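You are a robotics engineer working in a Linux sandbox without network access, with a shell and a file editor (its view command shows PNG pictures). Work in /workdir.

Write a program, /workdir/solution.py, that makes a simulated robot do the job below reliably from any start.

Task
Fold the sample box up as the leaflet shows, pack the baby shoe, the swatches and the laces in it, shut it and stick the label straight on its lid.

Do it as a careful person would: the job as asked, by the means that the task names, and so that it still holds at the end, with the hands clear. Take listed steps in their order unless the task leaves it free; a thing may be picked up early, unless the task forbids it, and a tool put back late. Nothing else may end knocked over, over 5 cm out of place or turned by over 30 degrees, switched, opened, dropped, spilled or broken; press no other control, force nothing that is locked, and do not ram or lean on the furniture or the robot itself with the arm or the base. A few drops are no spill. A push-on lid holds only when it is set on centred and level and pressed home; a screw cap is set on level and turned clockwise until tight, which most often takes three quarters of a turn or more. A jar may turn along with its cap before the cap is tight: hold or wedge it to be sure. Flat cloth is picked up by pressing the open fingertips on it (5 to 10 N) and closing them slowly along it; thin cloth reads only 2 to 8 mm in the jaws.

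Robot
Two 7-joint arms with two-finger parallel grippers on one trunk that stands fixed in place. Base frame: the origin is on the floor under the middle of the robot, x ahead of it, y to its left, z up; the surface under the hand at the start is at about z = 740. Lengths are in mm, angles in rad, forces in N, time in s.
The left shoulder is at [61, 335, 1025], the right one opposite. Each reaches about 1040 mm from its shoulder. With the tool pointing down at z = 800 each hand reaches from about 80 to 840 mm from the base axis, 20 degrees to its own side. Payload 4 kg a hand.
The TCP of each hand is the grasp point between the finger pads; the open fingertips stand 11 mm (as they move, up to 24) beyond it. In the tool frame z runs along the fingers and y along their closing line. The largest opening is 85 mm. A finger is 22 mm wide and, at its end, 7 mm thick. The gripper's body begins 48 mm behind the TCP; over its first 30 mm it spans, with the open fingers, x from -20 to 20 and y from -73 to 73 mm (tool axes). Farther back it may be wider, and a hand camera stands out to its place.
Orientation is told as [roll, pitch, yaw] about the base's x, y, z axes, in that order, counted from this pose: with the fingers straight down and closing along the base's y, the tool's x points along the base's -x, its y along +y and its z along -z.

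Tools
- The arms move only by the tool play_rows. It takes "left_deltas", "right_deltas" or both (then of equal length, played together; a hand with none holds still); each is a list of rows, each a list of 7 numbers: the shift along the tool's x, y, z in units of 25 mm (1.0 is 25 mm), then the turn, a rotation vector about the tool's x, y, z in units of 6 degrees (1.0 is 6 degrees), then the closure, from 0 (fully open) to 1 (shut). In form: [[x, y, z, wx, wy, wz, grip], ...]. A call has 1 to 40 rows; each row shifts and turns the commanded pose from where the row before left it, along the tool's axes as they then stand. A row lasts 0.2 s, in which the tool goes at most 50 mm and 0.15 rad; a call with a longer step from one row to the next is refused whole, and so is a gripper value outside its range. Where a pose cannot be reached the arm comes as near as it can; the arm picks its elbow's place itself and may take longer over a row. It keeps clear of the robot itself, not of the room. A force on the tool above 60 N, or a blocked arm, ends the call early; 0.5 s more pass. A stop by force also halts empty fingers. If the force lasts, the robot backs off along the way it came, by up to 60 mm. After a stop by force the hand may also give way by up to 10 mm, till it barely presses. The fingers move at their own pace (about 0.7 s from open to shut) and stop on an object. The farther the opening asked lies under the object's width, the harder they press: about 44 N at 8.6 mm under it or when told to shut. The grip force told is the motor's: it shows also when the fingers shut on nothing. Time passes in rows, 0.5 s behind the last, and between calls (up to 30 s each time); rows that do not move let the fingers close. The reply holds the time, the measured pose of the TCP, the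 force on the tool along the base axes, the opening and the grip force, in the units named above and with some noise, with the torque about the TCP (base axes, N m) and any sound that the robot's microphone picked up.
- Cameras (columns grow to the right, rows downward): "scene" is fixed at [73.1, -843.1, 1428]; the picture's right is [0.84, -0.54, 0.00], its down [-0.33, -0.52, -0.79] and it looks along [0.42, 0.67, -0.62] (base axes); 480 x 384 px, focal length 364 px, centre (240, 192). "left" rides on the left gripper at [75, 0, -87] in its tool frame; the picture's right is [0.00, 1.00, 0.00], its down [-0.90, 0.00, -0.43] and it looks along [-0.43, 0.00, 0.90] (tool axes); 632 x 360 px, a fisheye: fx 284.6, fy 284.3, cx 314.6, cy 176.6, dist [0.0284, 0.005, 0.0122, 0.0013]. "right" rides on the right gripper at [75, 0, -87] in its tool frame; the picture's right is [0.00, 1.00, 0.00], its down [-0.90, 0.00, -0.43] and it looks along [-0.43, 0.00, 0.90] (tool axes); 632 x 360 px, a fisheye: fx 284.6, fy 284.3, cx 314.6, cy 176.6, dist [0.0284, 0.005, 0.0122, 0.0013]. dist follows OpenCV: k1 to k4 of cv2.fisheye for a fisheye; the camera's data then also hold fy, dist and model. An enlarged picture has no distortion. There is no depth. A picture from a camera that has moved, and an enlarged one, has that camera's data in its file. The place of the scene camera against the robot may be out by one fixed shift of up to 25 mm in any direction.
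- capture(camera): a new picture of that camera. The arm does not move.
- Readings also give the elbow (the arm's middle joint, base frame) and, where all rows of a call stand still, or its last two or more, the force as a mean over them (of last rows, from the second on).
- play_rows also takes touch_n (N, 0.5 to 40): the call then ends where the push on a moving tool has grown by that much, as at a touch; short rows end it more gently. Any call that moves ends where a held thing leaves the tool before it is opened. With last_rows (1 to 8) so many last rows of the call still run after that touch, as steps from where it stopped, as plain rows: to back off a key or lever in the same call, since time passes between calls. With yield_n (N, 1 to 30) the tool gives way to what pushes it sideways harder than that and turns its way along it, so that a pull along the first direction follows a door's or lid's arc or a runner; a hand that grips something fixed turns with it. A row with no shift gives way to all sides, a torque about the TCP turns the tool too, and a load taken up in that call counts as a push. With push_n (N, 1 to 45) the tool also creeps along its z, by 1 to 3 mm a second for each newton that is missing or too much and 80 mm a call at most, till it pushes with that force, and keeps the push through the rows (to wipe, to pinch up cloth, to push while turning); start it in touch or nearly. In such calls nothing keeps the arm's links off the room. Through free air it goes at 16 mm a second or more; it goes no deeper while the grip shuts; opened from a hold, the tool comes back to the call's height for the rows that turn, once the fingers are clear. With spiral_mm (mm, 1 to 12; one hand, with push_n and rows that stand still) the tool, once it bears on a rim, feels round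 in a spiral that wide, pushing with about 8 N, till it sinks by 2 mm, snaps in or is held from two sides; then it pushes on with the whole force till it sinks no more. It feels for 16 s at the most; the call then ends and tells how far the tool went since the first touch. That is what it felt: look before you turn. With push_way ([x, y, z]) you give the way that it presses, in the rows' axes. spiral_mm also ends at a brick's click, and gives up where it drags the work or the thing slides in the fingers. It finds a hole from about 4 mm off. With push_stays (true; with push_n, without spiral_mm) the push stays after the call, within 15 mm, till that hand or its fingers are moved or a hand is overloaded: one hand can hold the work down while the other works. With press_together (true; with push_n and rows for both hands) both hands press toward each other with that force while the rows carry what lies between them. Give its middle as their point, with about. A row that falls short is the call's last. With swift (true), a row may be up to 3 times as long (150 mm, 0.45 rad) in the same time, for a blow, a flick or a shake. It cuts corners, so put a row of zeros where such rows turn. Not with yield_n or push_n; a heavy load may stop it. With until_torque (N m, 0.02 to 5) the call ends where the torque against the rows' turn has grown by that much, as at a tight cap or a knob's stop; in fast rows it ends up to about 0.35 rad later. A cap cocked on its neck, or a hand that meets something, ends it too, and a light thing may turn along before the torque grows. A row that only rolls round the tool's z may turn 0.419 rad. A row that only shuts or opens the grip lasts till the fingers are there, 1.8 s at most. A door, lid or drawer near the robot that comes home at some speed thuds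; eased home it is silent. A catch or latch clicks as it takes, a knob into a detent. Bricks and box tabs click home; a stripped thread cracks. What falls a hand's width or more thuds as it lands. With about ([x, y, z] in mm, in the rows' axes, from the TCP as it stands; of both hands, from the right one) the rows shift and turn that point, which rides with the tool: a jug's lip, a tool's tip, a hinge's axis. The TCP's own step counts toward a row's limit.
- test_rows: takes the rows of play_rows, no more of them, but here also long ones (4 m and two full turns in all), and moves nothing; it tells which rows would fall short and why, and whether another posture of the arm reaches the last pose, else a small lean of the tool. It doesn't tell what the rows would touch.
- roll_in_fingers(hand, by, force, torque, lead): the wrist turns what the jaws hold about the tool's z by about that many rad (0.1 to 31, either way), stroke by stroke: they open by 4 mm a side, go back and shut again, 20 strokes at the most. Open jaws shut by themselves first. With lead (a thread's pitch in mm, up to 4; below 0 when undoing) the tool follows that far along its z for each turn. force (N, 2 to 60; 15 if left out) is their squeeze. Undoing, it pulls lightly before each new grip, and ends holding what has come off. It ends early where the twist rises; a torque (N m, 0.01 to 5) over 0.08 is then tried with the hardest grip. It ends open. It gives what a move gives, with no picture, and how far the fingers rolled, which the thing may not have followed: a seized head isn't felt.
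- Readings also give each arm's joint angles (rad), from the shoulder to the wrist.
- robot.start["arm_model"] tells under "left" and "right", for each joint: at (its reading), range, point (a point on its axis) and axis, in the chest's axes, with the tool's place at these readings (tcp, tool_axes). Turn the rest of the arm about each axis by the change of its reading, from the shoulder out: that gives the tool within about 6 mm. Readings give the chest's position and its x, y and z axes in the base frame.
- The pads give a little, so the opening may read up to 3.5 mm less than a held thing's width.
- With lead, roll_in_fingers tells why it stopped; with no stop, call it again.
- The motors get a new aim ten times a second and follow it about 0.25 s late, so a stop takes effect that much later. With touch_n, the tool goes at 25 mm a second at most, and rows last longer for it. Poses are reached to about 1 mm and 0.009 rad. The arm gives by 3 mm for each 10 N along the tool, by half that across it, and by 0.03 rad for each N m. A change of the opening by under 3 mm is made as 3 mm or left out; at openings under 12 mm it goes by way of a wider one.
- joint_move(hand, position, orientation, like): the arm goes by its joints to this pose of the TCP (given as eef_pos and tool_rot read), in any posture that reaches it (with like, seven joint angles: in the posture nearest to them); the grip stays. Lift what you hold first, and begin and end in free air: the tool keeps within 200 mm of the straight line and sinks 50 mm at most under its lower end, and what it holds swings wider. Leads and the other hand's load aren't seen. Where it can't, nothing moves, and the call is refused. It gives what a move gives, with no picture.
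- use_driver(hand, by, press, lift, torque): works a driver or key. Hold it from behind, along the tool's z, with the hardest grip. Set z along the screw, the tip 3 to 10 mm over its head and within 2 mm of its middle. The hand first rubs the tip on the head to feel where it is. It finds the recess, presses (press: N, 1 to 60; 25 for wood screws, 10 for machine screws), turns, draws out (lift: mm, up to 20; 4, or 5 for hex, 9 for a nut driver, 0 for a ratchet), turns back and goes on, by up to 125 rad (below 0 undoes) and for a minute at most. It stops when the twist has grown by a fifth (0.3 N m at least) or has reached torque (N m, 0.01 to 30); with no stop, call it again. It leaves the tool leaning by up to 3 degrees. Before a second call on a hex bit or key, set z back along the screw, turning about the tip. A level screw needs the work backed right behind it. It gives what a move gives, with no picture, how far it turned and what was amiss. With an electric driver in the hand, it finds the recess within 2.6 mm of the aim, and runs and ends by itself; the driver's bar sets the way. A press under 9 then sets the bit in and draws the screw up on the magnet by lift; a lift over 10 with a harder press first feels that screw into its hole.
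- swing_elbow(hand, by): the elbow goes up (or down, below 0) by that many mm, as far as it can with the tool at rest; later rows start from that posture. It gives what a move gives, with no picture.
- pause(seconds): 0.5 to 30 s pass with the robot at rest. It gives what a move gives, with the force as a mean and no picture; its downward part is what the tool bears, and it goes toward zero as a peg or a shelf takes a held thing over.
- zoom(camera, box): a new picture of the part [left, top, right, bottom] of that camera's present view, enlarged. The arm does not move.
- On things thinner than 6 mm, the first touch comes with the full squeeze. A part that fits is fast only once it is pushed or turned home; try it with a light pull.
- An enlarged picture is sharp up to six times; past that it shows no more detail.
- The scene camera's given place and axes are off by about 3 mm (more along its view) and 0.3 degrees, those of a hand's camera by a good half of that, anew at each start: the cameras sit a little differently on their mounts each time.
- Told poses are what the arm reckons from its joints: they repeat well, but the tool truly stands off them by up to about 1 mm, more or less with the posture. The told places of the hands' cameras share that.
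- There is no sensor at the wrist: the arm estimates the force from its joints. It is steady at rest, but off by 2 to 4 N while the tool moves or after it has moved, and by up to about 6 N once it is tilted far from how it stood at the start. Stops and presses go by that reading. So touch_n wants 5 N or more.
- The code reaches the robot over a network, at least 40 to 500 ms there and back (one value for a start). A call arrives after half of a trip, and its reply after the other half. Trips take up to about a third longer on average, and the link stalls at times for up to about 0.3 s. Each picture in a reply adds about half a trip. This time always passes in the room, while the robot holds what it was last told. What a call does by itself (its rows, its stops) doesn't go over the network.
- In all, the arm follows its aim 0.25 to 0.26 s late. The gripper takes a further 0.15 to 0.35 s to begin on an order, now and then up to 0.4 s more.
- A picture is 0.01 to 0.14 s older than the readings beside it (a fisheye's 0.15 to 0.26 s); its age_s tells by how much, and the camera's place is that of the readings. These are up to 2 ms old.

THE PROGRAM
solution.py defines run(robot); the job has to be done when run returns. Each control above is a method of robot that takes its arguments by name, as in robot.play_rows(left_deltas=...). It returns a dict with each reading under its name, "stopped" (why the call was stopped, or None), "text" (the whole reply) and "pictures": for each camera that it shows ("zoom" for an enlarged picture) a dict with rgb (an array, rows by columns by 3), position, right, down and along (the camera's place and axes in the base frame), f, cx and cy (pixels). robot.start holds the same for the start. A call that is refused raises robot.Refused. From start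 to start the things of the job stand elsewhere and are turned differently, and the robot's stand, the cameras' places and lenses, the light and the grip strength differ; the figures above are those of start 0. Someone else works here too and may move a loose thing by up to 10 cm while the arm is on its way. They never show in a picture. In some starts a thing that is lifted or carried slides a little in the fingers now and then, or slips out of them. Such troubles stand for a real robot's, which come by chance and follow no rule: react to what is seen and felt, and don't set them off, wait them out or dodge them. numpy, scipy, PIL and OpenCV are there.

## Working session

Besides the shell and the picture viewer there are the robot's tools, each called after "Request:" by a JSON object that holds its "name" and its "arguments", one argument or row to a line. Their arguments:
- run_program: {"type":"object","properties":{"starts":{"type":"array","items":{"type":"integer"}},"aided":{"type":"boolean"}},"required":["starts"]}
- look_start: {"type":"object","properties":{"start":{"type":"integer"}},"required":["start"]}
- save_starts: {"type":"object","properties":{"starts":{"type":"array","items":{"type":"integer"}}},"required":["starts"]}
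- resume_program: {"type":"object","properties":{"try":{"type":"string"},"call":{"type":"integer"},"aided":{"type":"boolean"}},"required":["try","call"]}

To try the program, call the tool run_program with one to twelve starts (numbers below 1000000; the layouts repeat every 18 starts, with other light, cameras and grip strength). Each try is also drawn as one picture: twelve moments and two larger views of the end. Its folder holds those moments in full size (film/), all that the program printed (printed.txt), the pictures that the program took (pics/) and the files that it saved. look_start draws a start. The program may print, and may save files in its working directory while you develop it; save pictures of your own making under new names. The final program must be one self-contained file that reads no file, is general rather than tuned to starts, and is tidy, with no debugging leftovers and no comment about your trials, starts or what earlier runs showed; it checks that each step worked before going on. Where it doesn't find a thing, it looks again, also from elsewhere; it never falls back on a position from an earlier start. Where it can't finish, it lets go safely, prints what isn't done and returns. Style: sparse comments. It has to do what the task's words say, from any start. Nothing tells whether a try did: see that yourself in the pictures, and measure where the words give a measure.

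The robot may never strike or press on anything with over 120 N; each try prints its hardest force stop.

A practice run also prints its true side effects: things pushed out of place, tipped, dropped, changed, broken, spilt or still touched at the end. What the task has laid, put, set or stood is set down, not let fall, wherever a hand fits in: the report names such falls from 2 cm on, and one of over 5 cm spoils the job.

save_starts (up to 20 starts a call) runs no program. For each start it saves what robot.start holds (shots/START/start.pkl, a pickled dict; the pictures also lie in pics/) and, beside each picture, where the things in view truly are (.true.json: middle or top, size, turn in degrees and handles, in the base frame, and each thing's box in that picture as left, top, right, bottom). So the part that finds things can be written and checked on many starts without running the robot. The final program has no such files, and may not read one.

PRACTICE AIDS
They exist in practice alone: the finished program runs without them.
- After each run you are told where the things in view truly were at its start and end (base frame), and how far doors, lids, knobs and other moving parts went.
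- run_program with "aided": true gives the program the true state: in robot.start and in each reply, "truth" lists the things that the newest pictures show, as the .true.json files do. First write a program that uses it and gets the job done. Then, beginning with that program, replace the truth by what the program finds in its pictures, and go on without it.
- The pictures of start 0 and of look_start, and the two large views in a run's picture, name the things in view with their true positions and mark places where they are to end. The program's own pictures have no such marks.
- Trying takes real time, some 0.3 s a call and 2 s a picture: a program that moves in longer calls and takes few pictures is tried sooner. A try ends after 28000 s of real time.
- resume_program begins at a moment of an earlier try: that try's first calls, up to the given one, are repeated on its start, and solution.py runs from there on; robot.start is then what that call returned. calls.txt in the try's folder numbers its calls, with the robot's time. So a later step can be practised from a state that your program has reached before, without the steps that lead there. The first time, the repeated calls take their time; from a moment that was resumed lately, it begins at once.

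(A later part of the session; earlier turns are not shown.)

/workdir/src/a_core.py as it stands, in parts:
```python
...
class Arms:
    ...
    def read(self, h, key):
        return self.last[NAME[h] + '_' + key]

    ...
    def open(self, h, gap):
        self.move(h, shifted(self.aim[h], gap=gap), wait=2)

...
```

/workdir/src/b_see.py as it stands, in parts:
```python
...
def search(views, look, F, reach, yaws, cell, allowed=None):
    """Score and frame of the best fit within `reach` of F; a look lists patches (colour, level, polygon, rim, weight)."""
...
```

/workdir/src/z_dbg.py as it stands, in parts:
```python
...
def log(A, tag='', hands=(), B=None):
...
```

```bash
cd /workdir; dev/sum.sh 048 2>/dev/null; for n in 185 183 190; do echo == $n; tail -17 runs/048_start$n/log.txt | sed 's/d\[[^]]*\] //g' | cut -c1-170; done
```

```text
180(0) set[27.3, 6.5, 24.2] clk22 out[0, 0] ajar0.00 label(3,-19,-3.0) laid-3.2 
181(1) set[27.7, 6.6, 22.1] clk22 out[0, 0] ajar0.00 label(-0,-18,-2.9) laid-2.8 
182(2) gripped*4 missed*5 set[28.1, 22.5, 27.8] clk22 out[0, 0] ajar0.00 label(1,-22,-3.1) laid-3.4 
       !! t319 stopped in row 19 (right hand): the held thing left the tool
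183(3) survey*2 push*6 pinched*2 gripped*1 missed*1 wing flat*0 tuck*0 shut*0 pinch *0 laid*0 set[29.4] clk22 out[0, 0] ajar Stopped: the box does not look as it should. Not done: packing the swatches, packing the laces, shutting the box, labelling it.
       !! t49 heard: thud
       !! t49 stopped in row 10 (right hand): the held thing left the tool
184(4) set[28.1, 7.3, 23.5] clk22 out[0, 0] ajar0.00 label(2,-21,-2.3) laid-2.3 
185(5) gripped*2 missed*1 wing flat*0 tuck*0 shut*0 pinch *0 laid*0 set[22.1, 5.9] clk22 out[0, 0] ajar Stopped: stopped in row 2 (left hand): the force on the tool passed its limit at 60 N (the readings are from after the stop); the commanded pose is now the measured one. Not done: packing the laces, s
       !! t147 stopped in row 10 (right hand): the held thing left the tool
       !! t374 stopped in row 2 (left hand): the force on the tool passed its limit at 60 N (the readings are from after the stop)
186(6) push*4 set[23.5, 7.2, 24.8] clk22 out[0, 0] ajar0.00 label(2,-19,-2.7) laid-3.5 
187(7) missed*1 set[28.1, 12.5, 24.1] clk22 out[0, 0] ajar0.00 label(-0,-20,-2.7) laid-2.9 
       !! t642 left hand out of reach, : row 3 (row 3: joint 4, 5 at its end ; short by 19.0 mm and 0.0 rad)
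190(10) gripped*0 missed*1 wing flat*0 tuck*0 shut*0 pinch *0 laid*0 set[] clk22 out[0, 0] ajar Stopped: the box does not look as it should. Not done: packing the baby shoe, packing the swatches, packing the laces, shutting the box, labelling it.
191(11) set[32.0, 16.6, 23.3] clk22 out[0, 0] ajar0.00 label(3,-20,-2.8) laid-3.0 
192(12) set[26.2, 6.7, 22.3] clk22 out[0, 0] ajar0.00 label(5,-20,-3.1) laid-3.2 
       !! t141 stopped in row 10 (right hand): the held thing left the tool
       !! t234 stopped in row 5 (left hand): the held thing left the tool
194(14) set[25.8, 12.0, 23.4] clk22 out[0, 0] ajar0.00 label(3,-19,-2.9) laid-3.0 
== 185
in tray swatches 789 t323 box0,-3,0/0
   grip [619.8, -308.4, 743.0, -56.0, 0.0, 0.0, 85.0] 0 25.43 
   spot swatches 1.08 (620.6,-307.9,34.0) T(622,-310,36)
   grip [620.6, -307.9, 743.0, -56.0, 0.0, 0.0, 85.0] 0 25.90 
gripped t336 r[620.3 -308.0 742.9] f[-0 1 -1] e7 j0,47,121 w66.3
set t345 r[-30.7 -0.8 5.9] f[-2 1 2] e50 j15,44,130 w66.3 box0,-3,0/0
   spot shape 0.5 0.81 (506.7,-9.5,-0.2) T(507,-12,0)
box t352 box0,-3,0/0
in tray swatches 2064 t352 box0,-3,0/0
   spot shape 0.6 0.81 (509.2,-11.3,-0.3) T(507,-12,0)
box t360 box-2,-1,0/0
in tray laces 0 t360 box-2,-1,0/0
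   grip [457.8, 311.4, 749.5, 142.0, -28.4, 22.2, 85.0] -36 -0.15 
   spot laces 0.83 (456.2,311.5,52.0) T(457,311,53)
   grip [456.2, 311.5, 749.5, 142.0, -28.4, 22.2, 85.0] -36 1.34 
missed t373 l[456.4 311.9 750.5] f[-2 0 -1] e-87 j-114,53,174
 !! t374 stopped in row 2 (left hand): the force on the tool passed its limit at 60 N (the readings are from after the stop); the commanded pose is now the measured one
== 183
   spot baby shoe 0.49 (253.9,-297.1,-110.0) T(252,-309,-111)
   grip [260.0, -280.2, 762.5, -110.0, 8.2, 22.6, 70.0] 24 47.08 
gripped t339 r[259.8 -279.8 762.6] f[-1 0 2] e-8 j19,33,17 w32.9
set t347 r[26.0 18.4 29.4] f[-2 0 4] e0 j19,68,6 w32.9 box-1,-2,-0/0
   spot shape 0.4 0.82 (386.2,-20.0,-18.0) T(385,-21,-18)
box t356 box-1,-1,0/0
in tray baby shoe 3615 t356 box-1,-1,0/0
   spot shape 0.4 0.80 (386.2,-19.8,-18.0) T(385,-21,-18)
box t360 box-1,-2,0/0
in tray swatches 955 t360 box-1,-2,0/0
   grip [541.4, -268.6, 747.5, -64.0, 10.5, -21.6, 85.0] -24 24.42 
   spot swatches 1.05 (538.9,-269.5,-154.0) T(540,-271,-155)
   grip [538.9, -269.5, 743.0, -244.0, 0.0, 0.0, 85.0] 0 17.36 
missed t376 r[539.6 -270.2 743.6] f[-0 1 -0] e-109 j-37,44,-39
   spot shape 99.9 0.37 (293.4,-93.5,-34.1) T(268,73,-42)
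   spot shape 99.9 0.40 (366.9,25.4,-28.6) T(267,73,-43)
   spot shape 7.3 0.36 (327.0,-19.0,-19.9) T(267,73,-43)
== 190
 !! t249 heard: click, click
loose t249 l[29.9 86.8 6.6] f[-6 0 40] e270 j101,64,91 w14.7 box-1,-2,-0/0 LT90 LI90
outside 0.00 clicks 2 t256 box-1,-1,-0/0
   place 35.28 531.00 110.00 -12 18.92 263.34 699.66 
   elbow left 238.49 103.23 
   spot shape 0.4 0.86 (526.0,109.3,-12.1) T(526,107,-12)
box t270 box0,-2,0/0
in tray baby shoe 0 t270 box0,-2,0/0
   grip [702.2, -166.1, 758.0, -168.0, 0.0, 0.0, 70.0] 0 26.97 
   spot baby shoe 0.59 (698.7,-174.2,-168.0) T(697,-179,-169)
   grip [716.3, -170.5, 758.0, -168.0, 0.0, 0.0, 70.0] 0 35.92 
   spot baby shoe 0.58 (699.7,-174.0,-168.0) T(697,-179,-169)
   grip [717.3, -170.3, 758.0, -168.0, 0.0, 0.0, 70.0] 0 36.85 
missed t286 r[717.3 -170.3 758.2] f[0 -1 -0] e-107 j-52,79,19
   spot shape 98.8 0.48 (437.9,221.9,-14.3) T(418,237,-41)
   spot shape 2.7 0.23 (425.7,173.4,8.2) T(415,235,-44)
   spot shape 99.9 0.21 (476.3,182.2,-43.2) T(415,235,-44)
```

View /workdir/runs/048_start190/film.png

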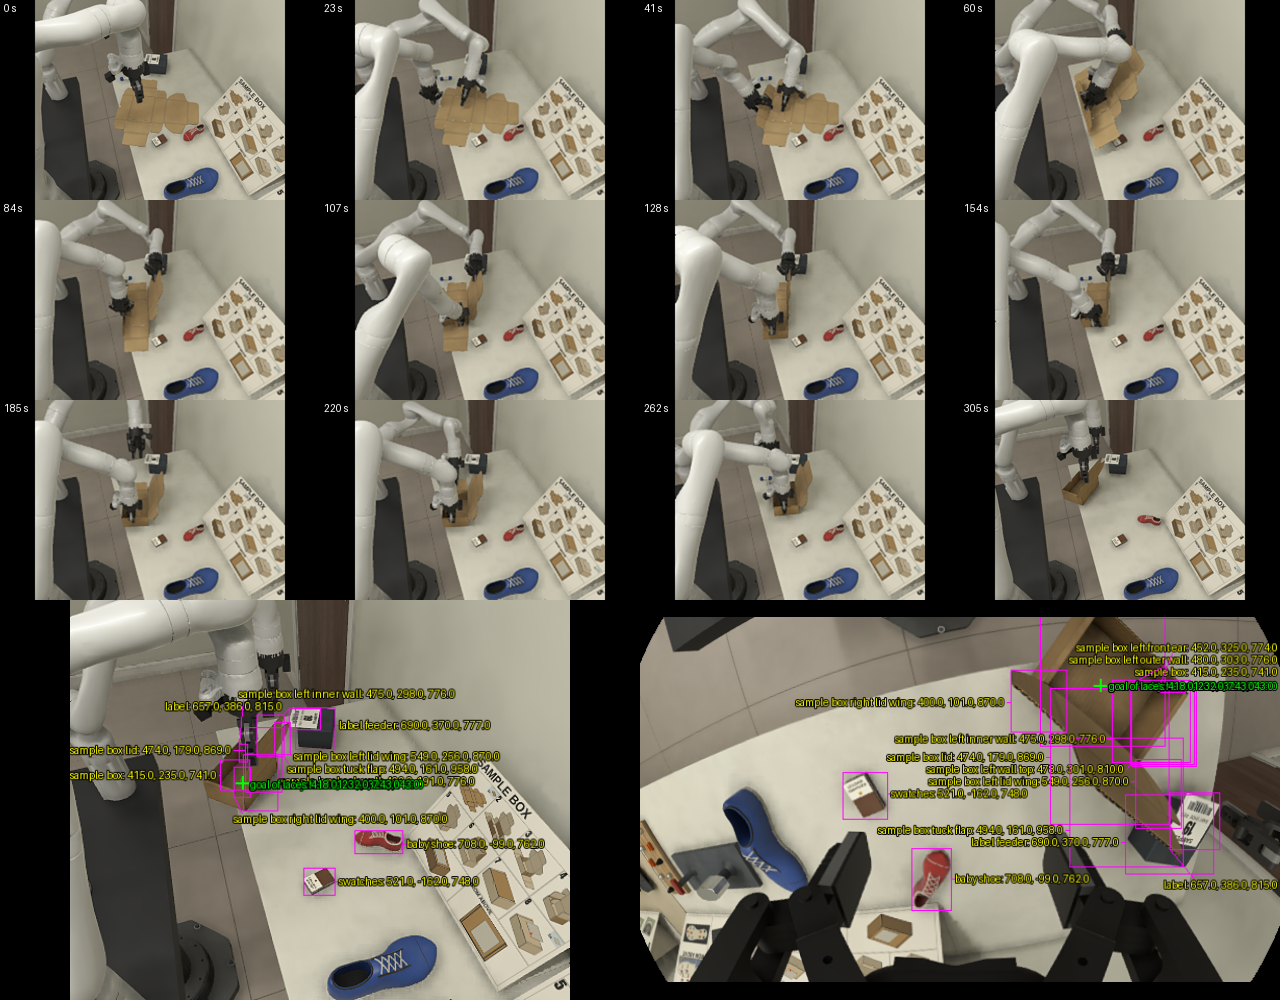

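```bash
cd /workdir; F="sed s/d\[[^]]*\]//g"; sed -n '/in tray baby shoe/,/^upright/p' runs/048_start182/log.txt | grep -v "spot shape\|^box" | $F | cut -c1-130; echo == 187; grep -B7 -A3 "t642" runs/048_start187/log.txt | $F | cut -c1-150; echo == 191;  grep "spot label\|^pinch \|^peeled t[56]\|^up " runs/048_start191/log.txt | $F | cut -c1-150; echo == 183; sed -n '/^pinched/,/survey/p' runs/048_start183/log.txt | head -14 | $F | cut -c1-150; python3 - <<'EOF'
import re,glob,numpy as np
f=lambda l:[list(map(float,x.split(','))) for x in re.findall(r'\(([-\d.,]+)\)',l)]
for d in glob.glob('/workdir/runs/048*'):
    L=open(d+'/log.txt').read().split('\n'); I=[k for k,l in enumerate(L) if l.startswith('laid')]
    if I: print(np.round(np.subtract(f([l for l in L if l.startswith('   label')][0])[0],f(L[I[0]-1])[0]),1),re.search(r'j\S+',L[I[0]]).group(),end='; ')
EOF
```

```text
in tray baby shoe 0 t261 box-2,-1,0/0
   grip [375.2, -247.3, 758.0, -228.0, 0.0, 0.0, 70.0] 0 67.61 
   spot baby shoe 0.71 (384.5,-279.0,-48.0) T(383,-278,-51)
   grip [372.5, -265.6, 758.0, -228.0, 0.0, 0.0, 70.0] 0 49.50 
   spot baby shoe 0.71 (385.7,-281.9,-50.0) T(383,-278,-51)
   grip [374.1, -268.1, 758.0, -230.0, 0.0, 0.0, 70.0] 0 45.49 
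gripped t279 r[373.5 -266.9 758.4]  f[1 -1 0] e-37 j-23,21,-37 w32.8
 !! t290 stopped in row 11 (right hand): the force on the tool changed by as much as was asked; the commanded pose now lies on the
set t290 r[24.6 -17.4 28.1]  f[1 -0 1] e6 j20,28,29 w32.4 box-1,-1,0/0
in tray baby shoe 3427 t300 box-2,-1,0/0
in tray swatches 810 t304 box-2,-1,0/0
   grip [564.1, -267.3, 743.0, -74.0, 0.0, 0.0, 85.0] 0 17.40 
   spot swatches 1.06 (564.2,-265.3,16.0) T(563,-266,16)
   grip [564.2, -265.3, 743.0, -74.0, 0.0, 0.0, 85.0] 0 17.26 
gripped t315 r[563.9 -265.2 743.5]  f[1 -1 0] e38 j11,40,89 w66.1
 !! t319 stopped in row 19 (right hand): the held thing left the tool; the commanded pose is now the measured one
in tray swatches 773 t325 box-2,-1,0/0
   grip [564.2, -265.3, 743.0, -74.0, 0.0, 0.0, 85.0] 0 17.26 
   spot swatches 0.31 (686.1,-335.6,-154.0) T(430,-136,90)
   spot swatches 0.80 (431.0,-136.0,92.0) T(430,-136,90)
   grip [431.0, -136.0, 747.5, -178.0, -24.0, -0.8, 85.0] -24 -11.83 
   spot swatches 1.12 (431.0,-136.0,90.0) T(430,-136,90)
   grip [431.0, -136.0, 747.5, -180.0, -24.0, -0.0, 85.0] -24 -11.83 
 !! t349 stopped in row 2 (right hand): the force on the tool changed by as much as was asked; the commanded pose now lies on the 
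missed t349 r[412.7 -126.4 803.8]  f[-0 -2 6] e-91 j51,-9,-88 w85.0
   elbow right 150.92 41.81 
in tray swatches 759 t368 box-2,1,-0/0
   grip [431.0, -136.0, 747.5, 0.0, -24.0, 0.0, 85.0] 24 -11.83 
   spot swatches 0.84 (429.0,-136.2,88.0) T(430,-136,90)
   grip [429.0, -136.2, 747.5, -2.0, -24.0, 0.8, 85.0] 24 -11.83 
 !! t377 stopped in row 3 (right hand): the force on the tool changed by as much as was asked; the commanded pose now lies on the 
missed t377 r[416.7 -134.7 776.0]  f[1 -1 2] e-135 j63,-11,71 w85.0 RI95
in tray swatches 718 t384 box-2,0,0/0
   grip [429.0, -136.2, 747.5, -2.0, -24.0, 0.8, 85.0] 24 -11.83 
   spot swatches 0.87 (429.0,-136.2,88.0) T(430,-136,90)
   grip [429.0, -136.2, 747.5, -2.0, -24.0, 0.8, 85.0] 24 -11.83 
 !! t394 stopped in row 3 (right hand): the force on the tool changed by as much as was asked; the commanded pose now lies on the 
missed t394 r[418.1 -135.2 774.3]  f[1 -1 1] e-152 j66,-16,69 w85.0
in tray swatches 760 t401 box-2,0,0/0
   grip [429.0, -136.2, 747.5, -2.0, -24.0, 0.8, 85.0] 24 -11.83 
   spot swatches 0.85 (429.0,-136.2,88.0) T(430,-136,90)
   grip [429.0, -136.2, 747.5, -2.0, -24.0, 0.8, 85.0] 24 -11.83 
 !! t411 stopped in row 3 (right hand): the force on the tool changed by as much as was asked; the commanded pose now lies on the 
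missed t411 r[420.6 -133.3 773.1]  f[0 -2 3] e1 j116,15,22 w85.0 RT84
in tray swatches 742 t419 box-2,0,0/0
   grip [429.0, -136.2, 747.5, -2.0, -24.0, 0.8, 85.0] 24 -11.83 
   spot swatches 0.85 (429.0,-136.2,88.0) T(430,-136,90)
   grip [429.0, -136.2, 747.5, -2.0, -24.0, 0.8, 85.0] 24 -11.83 
 !! t429 stopped in row 3 (right hand): the force on the tool changed by as much as was asked; the commanded pose now lies on the 
missed t429 r[421.4 -133.6 770.6]  f[0 -1 1] e8 j119,16,20 w85.0
in tray swatches 780 t436 box-2,0,0/0
   grip [429.0, -136.2, 749.5, -182.0, -36.0, 1.3, 85.0] -36 -4.05 
   spot swatches 1.09 (430.0,-136.2,88.0) T(430,-136,90)
   grip [430.0, -136.2, 749.5, -182.0, -36.0, 1.3, 85.0] -36 -5.05 
gripped t451 r[429.5 -137.1 749.0]  f[0 -2 0] e-24 j-41,-34,-11 w66.4
 !! t465 stopped in row 11 (right hand): the force on the tool changed by as much as was asked; the commanded pose now lies on the
set t465 r[-29.1 0.2 22.5]  f[0 -1 2] e158 j46,57,99 w66.4 box3,1,2/0
   elbow right 149.31 47.30 
in tray swatches 1978 t474 box-2,-1,0/0
in tray laces 0 t479 box-1,-1,0/0
   grip [315.2, 320.4, 745.3, 134.0, 8.3, -8.6, 85.0] 12 60.92 
   spot laces 0.75 (315.9,319.6,44.0) T(315,320,-136)
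   grip [315.9, 319.6, 745.3, 134.0, 8.3, -8.6, 85.0] 12 60.72 
gripped t492 l[315.7 319.0 745.5]  f[0 -2 -2] e-22 j4,23,31 w76.0
set t503 l[-27.2 -0.7 27.8]  f[-0 -1 1] e77 j23,44,123 w76.0 box-1,-1,0/0
in tray laces 945 t509 box-1,-0,0/0
upright t525 l[67.2 -40.0 205.6]  f[2 0 10] e-43 j-38,64,-92 w2.9 box-10,-1,0/0 B91 Lid-8 T8
== 187
ajar 0.00 t589 box0,-0,-0/0
   spot label 0.63 (565.1,295.2,-32.0) T(565,297,-33)
pinch 60 t611 l[-41.0 37.9 75.5]  f[-0 3 1] e63 j-43,104,50 box112,-348,29/0
peeled t616 l[-41.4 35.4 92.0]  f[-0 2 -0] e65 j-38,89,60 box112,-348,29/0
up t618 l[-40.9 38.3 185.9]  f[0 3 -0] e74 j-46,104,44 box112,-348,29/0
   spot shape 1.1 0.88 (471.9,-78.1,-7.0) T(470,-58,-4)
laid t630 l[-41.9 32.1 95.8]  f[-0 2 1] e175 j-156,48,120 box-6,19,3/0
 !! t642 left hand out of reach, approached as far as the arm can: row 3 (row 3: joint 4, 5 at its end (1 is at the shoulder); short by 19.0 mm and 0.
   elbow left 252.54 223.52 
   elbow left 223.52 223.52 
   spot shape 0.4 0.72 (469.5,-58.3,-4.1) T(469,-58,-4)
== 191
   spot label 0.96 (418.3,297.4,20.0) T(417,296,21)
   spot label 0.63 (416.6,308.5,18.0) T(417,308,18)
pinch 80 t602 l[-41.6 37.4 75.8]  f[-3 -1 -1] e25 j-54,78,99 box-53,-344,-16/0
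peeled t607 l[-41.2 35.1 91.2]  f[-0 1 -0] e8 j-60,65,99 box-53,-344,-16/0
up t610 l[-40.7 37.0 184.8]  f[-3 0 -1] e29 j-54,82,92 box-53,-344,-16/0
== 183
pinched 64 t43 r[-83.3 -50.0 40.5]  f[2 0 1] e-42 j88,15,-61 w3.2 box1,-1,-0/0 F63
 !! t49 heard: thud
 !! t49 stopped in row 10 (right hand): the held thing left the tool; the commanded pose is now the measured one
   spot blank 0.81 (410.0,-5.0,6.0) T(409,-1,6)
   spot blank 0.76 (410.0,-5.0,6.0) T(409,-1,6)
   spot baby shoe 0.90 (259.1,-311.7,-106.0) T(252,-309,-111)
   spot swatches 0.74 (541.4,-268.6,-154.0) T(540,-271,-155)
   spot laces 0.83 (423.1,363.3,156.0) T(423,364,156)
   spot boot 0.93 (434.0,-445.0,2.0) T(433,-458,-180)
   spot label 0.88 (555.1,223.6,24.0) T(555,222,23)
   survey 4 228.00 (409.2,-1.5,5.6) [-0.3, 0.9, 2.3, -0.2, -0.1, 0.0] [0.5, 0.5, 0.7, -0.2, -0.1, 0.0] 
pinched 64 t102 r[-83.8 -49.5 40.5]  f[-2 2 1] e-117 j39,-2,-5 w2.8 box-0,1,0/0 F64
lid t115 r[-95.5 -50.6 334.6]  f[-1 1 -0] e3 j55,65,-18 w2.8 l[220.5 63.5 191.4]  f[-2 3 2] e23 j-78,100,-164 w2.8 box-3,-1,0/21 F20
carried t119 r[-6.5 31.1 170.0]  f[-1 1 4] e-51 j-24,92,74 w4.4 l[208.4 132.6 321.9]  f[-1 4 -3] e26 j-72,91,-94 w3.2 box35,80,-2/26 F140 B22 Lid3 RFe
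[-3.3 -0.4  0.2] j-105,40,78; [-3.6 -0.1  0.1] j-86,51,64; [-3.8 -0.4  0.8] j-114,48,90; [-4.4  1.2  0. ] j-98,51,70; [-3.3 -0.2  0.3] j-85,47,64; [-3.5  0.3  0.2] j-127,31,99; [-3.7  0.  -0.1] j-84,49,63; [-2.6  1.3  0.1] j-88,46,78; [-4.3 -0.1  0.2] j-156,48,120; 
```

```bash
cd /workdir; cat src/a_core.py
```

```text
"""Folds the sample box, packs the baby shoe, the swatches and the laces, shuts it and labels it.

Lengths are in mm, angles in degrees and forces in N. In the frame of the box, u points from the front wall to
the lid's hinge, v to the left and w up from the table.
"""
import math
import re

import cv2
import numpy as np
from scipy.optimize import least_squares
from scipy.spatial.transform import Rotation as Rot

TABLE = 740.0
CARD = 2.8
LID = 68.6
L, R = 1, -1
NAME = {L: 'left', R: 'right'}
DOWN = np.diag([-1.0, 1.0, -1.0])


class Trouble(Exception):
    pass


# ---------------------------------------------------------------- geometry
def V(*a):
    return np.array(a, float)


def unit(v):
    return np.asarray(v, float) / np.linalg.norm(v)


def cs(deg):
    return V(math.cos(math.radians(deg)), math.sin(math.radians(deg)))


def turn(axis, deg):
    return cv2.Rodrigues(np.asarray(axis, float) * math.radians(deg))[0]


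def rz(deg):
    return turn((0, 0, 1), deg)


def rotvec(M):
    return np.degrees(Rot.from_matrix(M).as_rotvec())


def wrap(deg, period=360.0):
    return (deg + period / 2) % period - period / 2


def span(a, b, step):
    """Even steps from a to b, without a."""
    return np.linspace(a, b, int(np.linalg.norm(b - a) / step) + 2)[1:]


def rect(u0, u1, v0, v1):
    return V((u0, v0), (u1, v0), (u1, v1), (u0, v1))


def mirrored(half):
    return V(*[(u, -v) for u, v in half], *half[::-1])


# A hand pose is [x, y, z, yaw, lean_x, lean_y, gap]: the point between the fingertips, the turn about the tool's
# axis, the way the wrist leans from the vertical, and the opening.
def tcp(q):
    M = tool_axes(q)
    return q[:3] - M[:, 2] * tip_length(q[6]), M


def tip_length(gap):
    return float(np.interp(gap, [0, 21, 42, 64, 85], [23.8, 23.5, 21.6, 17.6, 10.8]))


def tool_axes(q):
    return turn((-q[5], q[4], 0), 1) @ rz(q[3]) @ DOWN


def posed(tip, M, gap, near):
    """The hand pose with the tool axes M, its yaw counted nearest to `near`."""
    up = -M[:, 2]
    side = np.hypot(*up[:2])
    lean = up[:2] / max(side, 1e-9) * math.degrees(math.atan2(side, up[2]))
    flat = turn((-lean[1], lean[0], 0), -1) @ M @ DOWN
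    return V(*tip, near + wrap(math.degrees(math.atan2(flat[1, 0], flat[0, 0])) - near), *lean, gap)


def shifted(q, d=(0, 0, 0), gap=None):
    q = q.copy()
    q[:3] += d
    if gap is not None:
        q[6] = gap
    return q


def raised(q, dz, gap=None):
    return shifted(q, (0, 0, dz), gap)


def at_least(q, w):
    return raised(q, max(0, TABLE + w - q[2]))


def backed(q, d, gap=None):
    return shifted(q, -tool_axes(q)[:, 2] * d, gap)


def turned(q, deg):
    return V(*q[:3], q[3] + deg, *(rz(deg)[:2, :2] @ q[4:6]), q[6])


def shoulder(h):
    return V(60, h * 332, 1025)


def wrist(h, q):
    """The way from the shoulder to the wrist."""
    return backed(q, 333)[:3] - shoulder(h)


def reach(h, q):
    return np.linalg.norm(wrist(h, q))


class Frame:
    """A place on the table. Hand poses are written for the left side (s = L) and mirrored for the right."""

    def __init__(self, x, y, yaw, z=TABLE):
        self.o, self.yaw, self.M = V(x, y, z), yaw, rz(yaw)

    def at(self, *p):
        return self.o + self.M @ V(*p)

    def local(self, p):
        return (np.asarray(p) - self.o) @ self.M

    def moved(self, du, dv, yaw=0.0, dw=0.0):
        return Frame(*self.at(du, dv, 0)[:2], self.yaw + yaw, self.o[2] + dw)

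    def toward(self, F, share):
        return Frame(*(self.o + (F.o - self.o) * share)[:2], self.yaw + (F.yaw - self.yaw) * share)

    def near(self, F, mm, deg, period=360.0):
        return np.linalg.norm(F.o - self.o) < mm and abs(wrap(F.yaw - self.yaw, period)) < deg

    def tilted(self, lift, pitch):
        """The same frame lifted, with its far end raised about the front crease."""
        F = self.moved(0, 0)
        F.M = self.M @ turn((0, -1, 0), pitch)
        F.o = self.at(-64, 0, lift) + F.M @ V(64, 0, 0)
        return F

    def pose(self, s, u, v, w, yaw=0.0, lu=0.0, lv=0.0, gap=0.0):
        return V(*self.at(u, s * v, w), self.yaw + s * yaw, *(self.M @ V(lu, s * lv, 0))[:2], gap)

    def grip(self, s, tip, up, camera, gap, yaw):
        """The hand pose with the wrist toward `up` and the camera on the side `camera`."""
        m = V(1, s, 1)
        z, x = -self.M @ (unit(up) * m), self.M @ (unit(camera) * m)
        return posed(self.at(*(tip * m)), np.column_stack([x, np.cross(z, x), z]), gap, self.yaw + s * yaw)


def aside(h, yaw, gap=0.0):
    """A waiting pose at the hand's own side."""
    return Frame(0, 0, 0).pose(h, 505, 330, 220, yaw, 0, 45, gap)


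# ---------------------------------------------------------------- arms
class Arms:
    def __init__(self, robot):
        self.robot, self.last = robot, robot.start
        self.mount = dict.fromkeys(NAME, np.zeros(6))
        self.clicks = self.strain = 0
        self.aim = {}
        for h in NAME:
            roll = math.degrees(self.read(h, 'joint angles')[6])
            self.aim[h] = V(0, 0, 0, h * (150 - roll), 0, 0, self.width(h) if self.width(h) > 4 else 0)
            self.settle(h)

    def read(self, h, key):
        return self.last[NAME[h] + '_' + key]

    def force(self, h):
        return V(*self.read(h, 'wrist_force'))

    def width(self, h):
        return min(85.0, self.read(h, 'gripper_width'))

    def holds(self, h):
        return self.aim[h][6] == 0 and self.width(h) > 1.5

    def pose(self, h):
        M = Rot.from_euler('xyz', self.read(h, 'tool_rot')).as_matrix() @ DOWN
        gap = self.aim[h][6]
        return posed(V(*self.read(h, 'eef_pos')) + M[:, 2] * tip_length(gap), M, gap, self.aim[h][3])

    def settle(self, h):
        self.aim[h] = self.pose(h)

    @staticmethod
    def steps(a, b, speed, spin):
        n = 1
        while True:
            ends = [tcp(a + (b - a) * i / n) for i in range(n + 1)]
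            need = max(max(np.linalg.norm(q - p) / speed, np.linalg.norm(rotvec(M.T @ N)) / spin)
                       for (p, M), (q, N) in zip(ends, ends[1:]))
            if need <= 1.001 and abs(b[3] - a[3]) < 90 * n:
                return n
            n = max(n + 1, math.ceil(n * need - 0.01))

    def rows(self, h, way, counts):
        """Each row with the pose at which it ends."""
        q, out = self.aim[h], []
        p, M = tcp(q)
        for goal, n in zip(way, counts):
            for i in range(1, n + 1):
                mid = q + (goal - q) * i / n
                p1, M1 = tcp(mid)
                row = [*(p1 - p) @ M / 25, *rotvec(M.T @ M1) / 6, 1 - goal[6] / 85]
                out.append(([float(x) for x in row], mid))
                p, M = p1, M1
            q = goal
        return out

    def go(self, ways, speed=40.0, spin=8.0, wait=0, abreast=False, **options):
        """Moves the hands through their poses at `speed` mm and `spin` degrees a row; False after a touch or a loss."""
        counts = {h: [self.steps(a, b, speed, spin) for a, b in zip([self.aim[h], *way], way)] for h, way in ways.items()}
        if abreast:
            counts = dict.fromkeys(ways, np.max(list(counts.values()), 0))
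        rows = {h: self.rows(h, way, counts[h]) for h, way in ways.items()}
        n = max(map(len, rows.values())) + wait
        for r in rows.values():
            r += [([0.0] * 6 + r[-1][0][6:], r[-1][1])] * (n - len(r))
        held = [h for h in ways if self.holds(h)]
        for i in range(0, n, 40):
            self.last = self.robot.play_rows(**{NAME[h] + '_deltas': [x[0] for x in r[i:i + 40]] for h, r in rows.items()}, **options)
            self.clicks += ' '.join(re.findall('heard:.*', self.last['text'])).count('click')
            trace(self)
            why = self.last['stopped'] or ''.join(re.findall(r'\w+ hand out of reach.*', self.last['text'])[:1])
            if why:
                return self.recover(why, {h: r[i:] for h, r in rows.items()}, held, options)
            for h, r in rows.items():
                self.aim[h] = r[min(n, i + 40) - 1][1]
        self.strain = 0
        return True

    def recover(self, why, rows, held, options):
        """Takes up the poses after a call that ended early, and goes on where nothing was hit or lost."""
        row = re.search(r'row (\d+)', why)
        done, culprit = int(row.group(1)) - 1 if row else 0, L if 'left hand' in why else R
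        rest = {h: [shifted(q, gap=85 * (1 - x[6])) for x, q in rows[h][done:]] if h in rows else [self.aim[h]] for h in NAME}
        for h, way in rest.items():
            self.aim[h] = way[0]
        for h in NAME if self.last['stopped'] else [culprit]:
            self.settle(h)
        if 'as was asked' in why:
            return False
        if 'left the tool' in why:
            if culprit in held and self.aim[culprit][6] == 0:
                self.pause(1)
                if not self.holds(culprit):
                    return False
        elif 'out of reach' in why and self.strain < 6:
            self.lift_elbow(culprit, 30)
            self.strain += 1
            if self.strain > 1 and len(rest[culprit]) == 1 and np.linalg.norm((rest[culprit][0] - self.aim[culprit])[:3]) < 20:
                self.strain = 0
                return True
            rest = {h: way[min(self.strain, len(way) - 1):] for h, way in rest.items()}
        else:
            raise Trouble(why)
        return self.go(rest, 46, 8.5, **options)

    def slant(self, h):
        """How far the elbow stands beside its highest place."""
        return (self.read(h, 'elbow') - shoulder(h)) @ unit(np.cross((0, 0, h), wrist(h, self.aim[h])))

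    def lift_elbow(self, h, slack):
        before = math.inf
        while slack < abs(self.slant(h)) < before - 10:
            before = abs(self.slant(h))
            self.last = self.robot.swing_elbow(hand=NAME[h], by=300)
            note('elbow', NAME[h], before, self.slant(h))

    def move(self, h, *way, **options):
        return self.go({h: way}, **options)

    def travel(self, goals, w):
        """Up, across at the height w or more, and down to the goals in free air."""
        self.go({h: [at_least(self.aim[h], w), at_least(q, w), q] for h, q in goals.items()}, 45, 8.4)
        for h in goals:
            if not self.holds(-h):
                self.lift_elbow(h, 110)
            self.settle(h)

    def open(self, h, gap):
        self.move(h, shifted(self.aim[h], gap=gap), wait=2)

    def shut(self, h, q):
        self.move(h, shifted(q, gap=0), wait=3)
        return self.holds(h)

    def bear(self, h, n):
        """Lowers or lifts the hand till it bears down with the force n."""
        for _ in range(3):
            more = n - self.force(h)[2]
            if abs(more) < 3:
                break
            self.move(h, raised(self.aim[h], -np.clip(0.5 * more, -10, 8)), speed=5)

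    def press(self, h, q, n, sideways=(0, 0, 0)):
        self.move(h, q, pushing(h, q, V(*sideways) + (0, 0, -n)), speed=7)

    def pause(self, seconds):
        self.last = self.robot.pause(seconds=seconds)

    def look(self, *hands):
        self.pause(0.5)
        return [View(seen(self.robot.capture(camera=NAME[h]))['pictures'][NAME[h]], h, self.mount[h]) for h in hands]


def pushing(h, q, force):
    """The aim at which the springy arm holds its fingertip at q with that force."""
    r, z = V(q[0] - 60, q[1] - h * 330, 0) / 1000, V(0, 0, 1)
    side = np.cross(z, r)
    give = np.diag([0.7, 0.7, 0.3 + 1.05 * r @ r]) + 0.9 * np.outer(side, side) + 0.48 * (np.outer(r, z) + np.outer(z, r))
    return shifted(q, give @ np.asarray(force, float))
```

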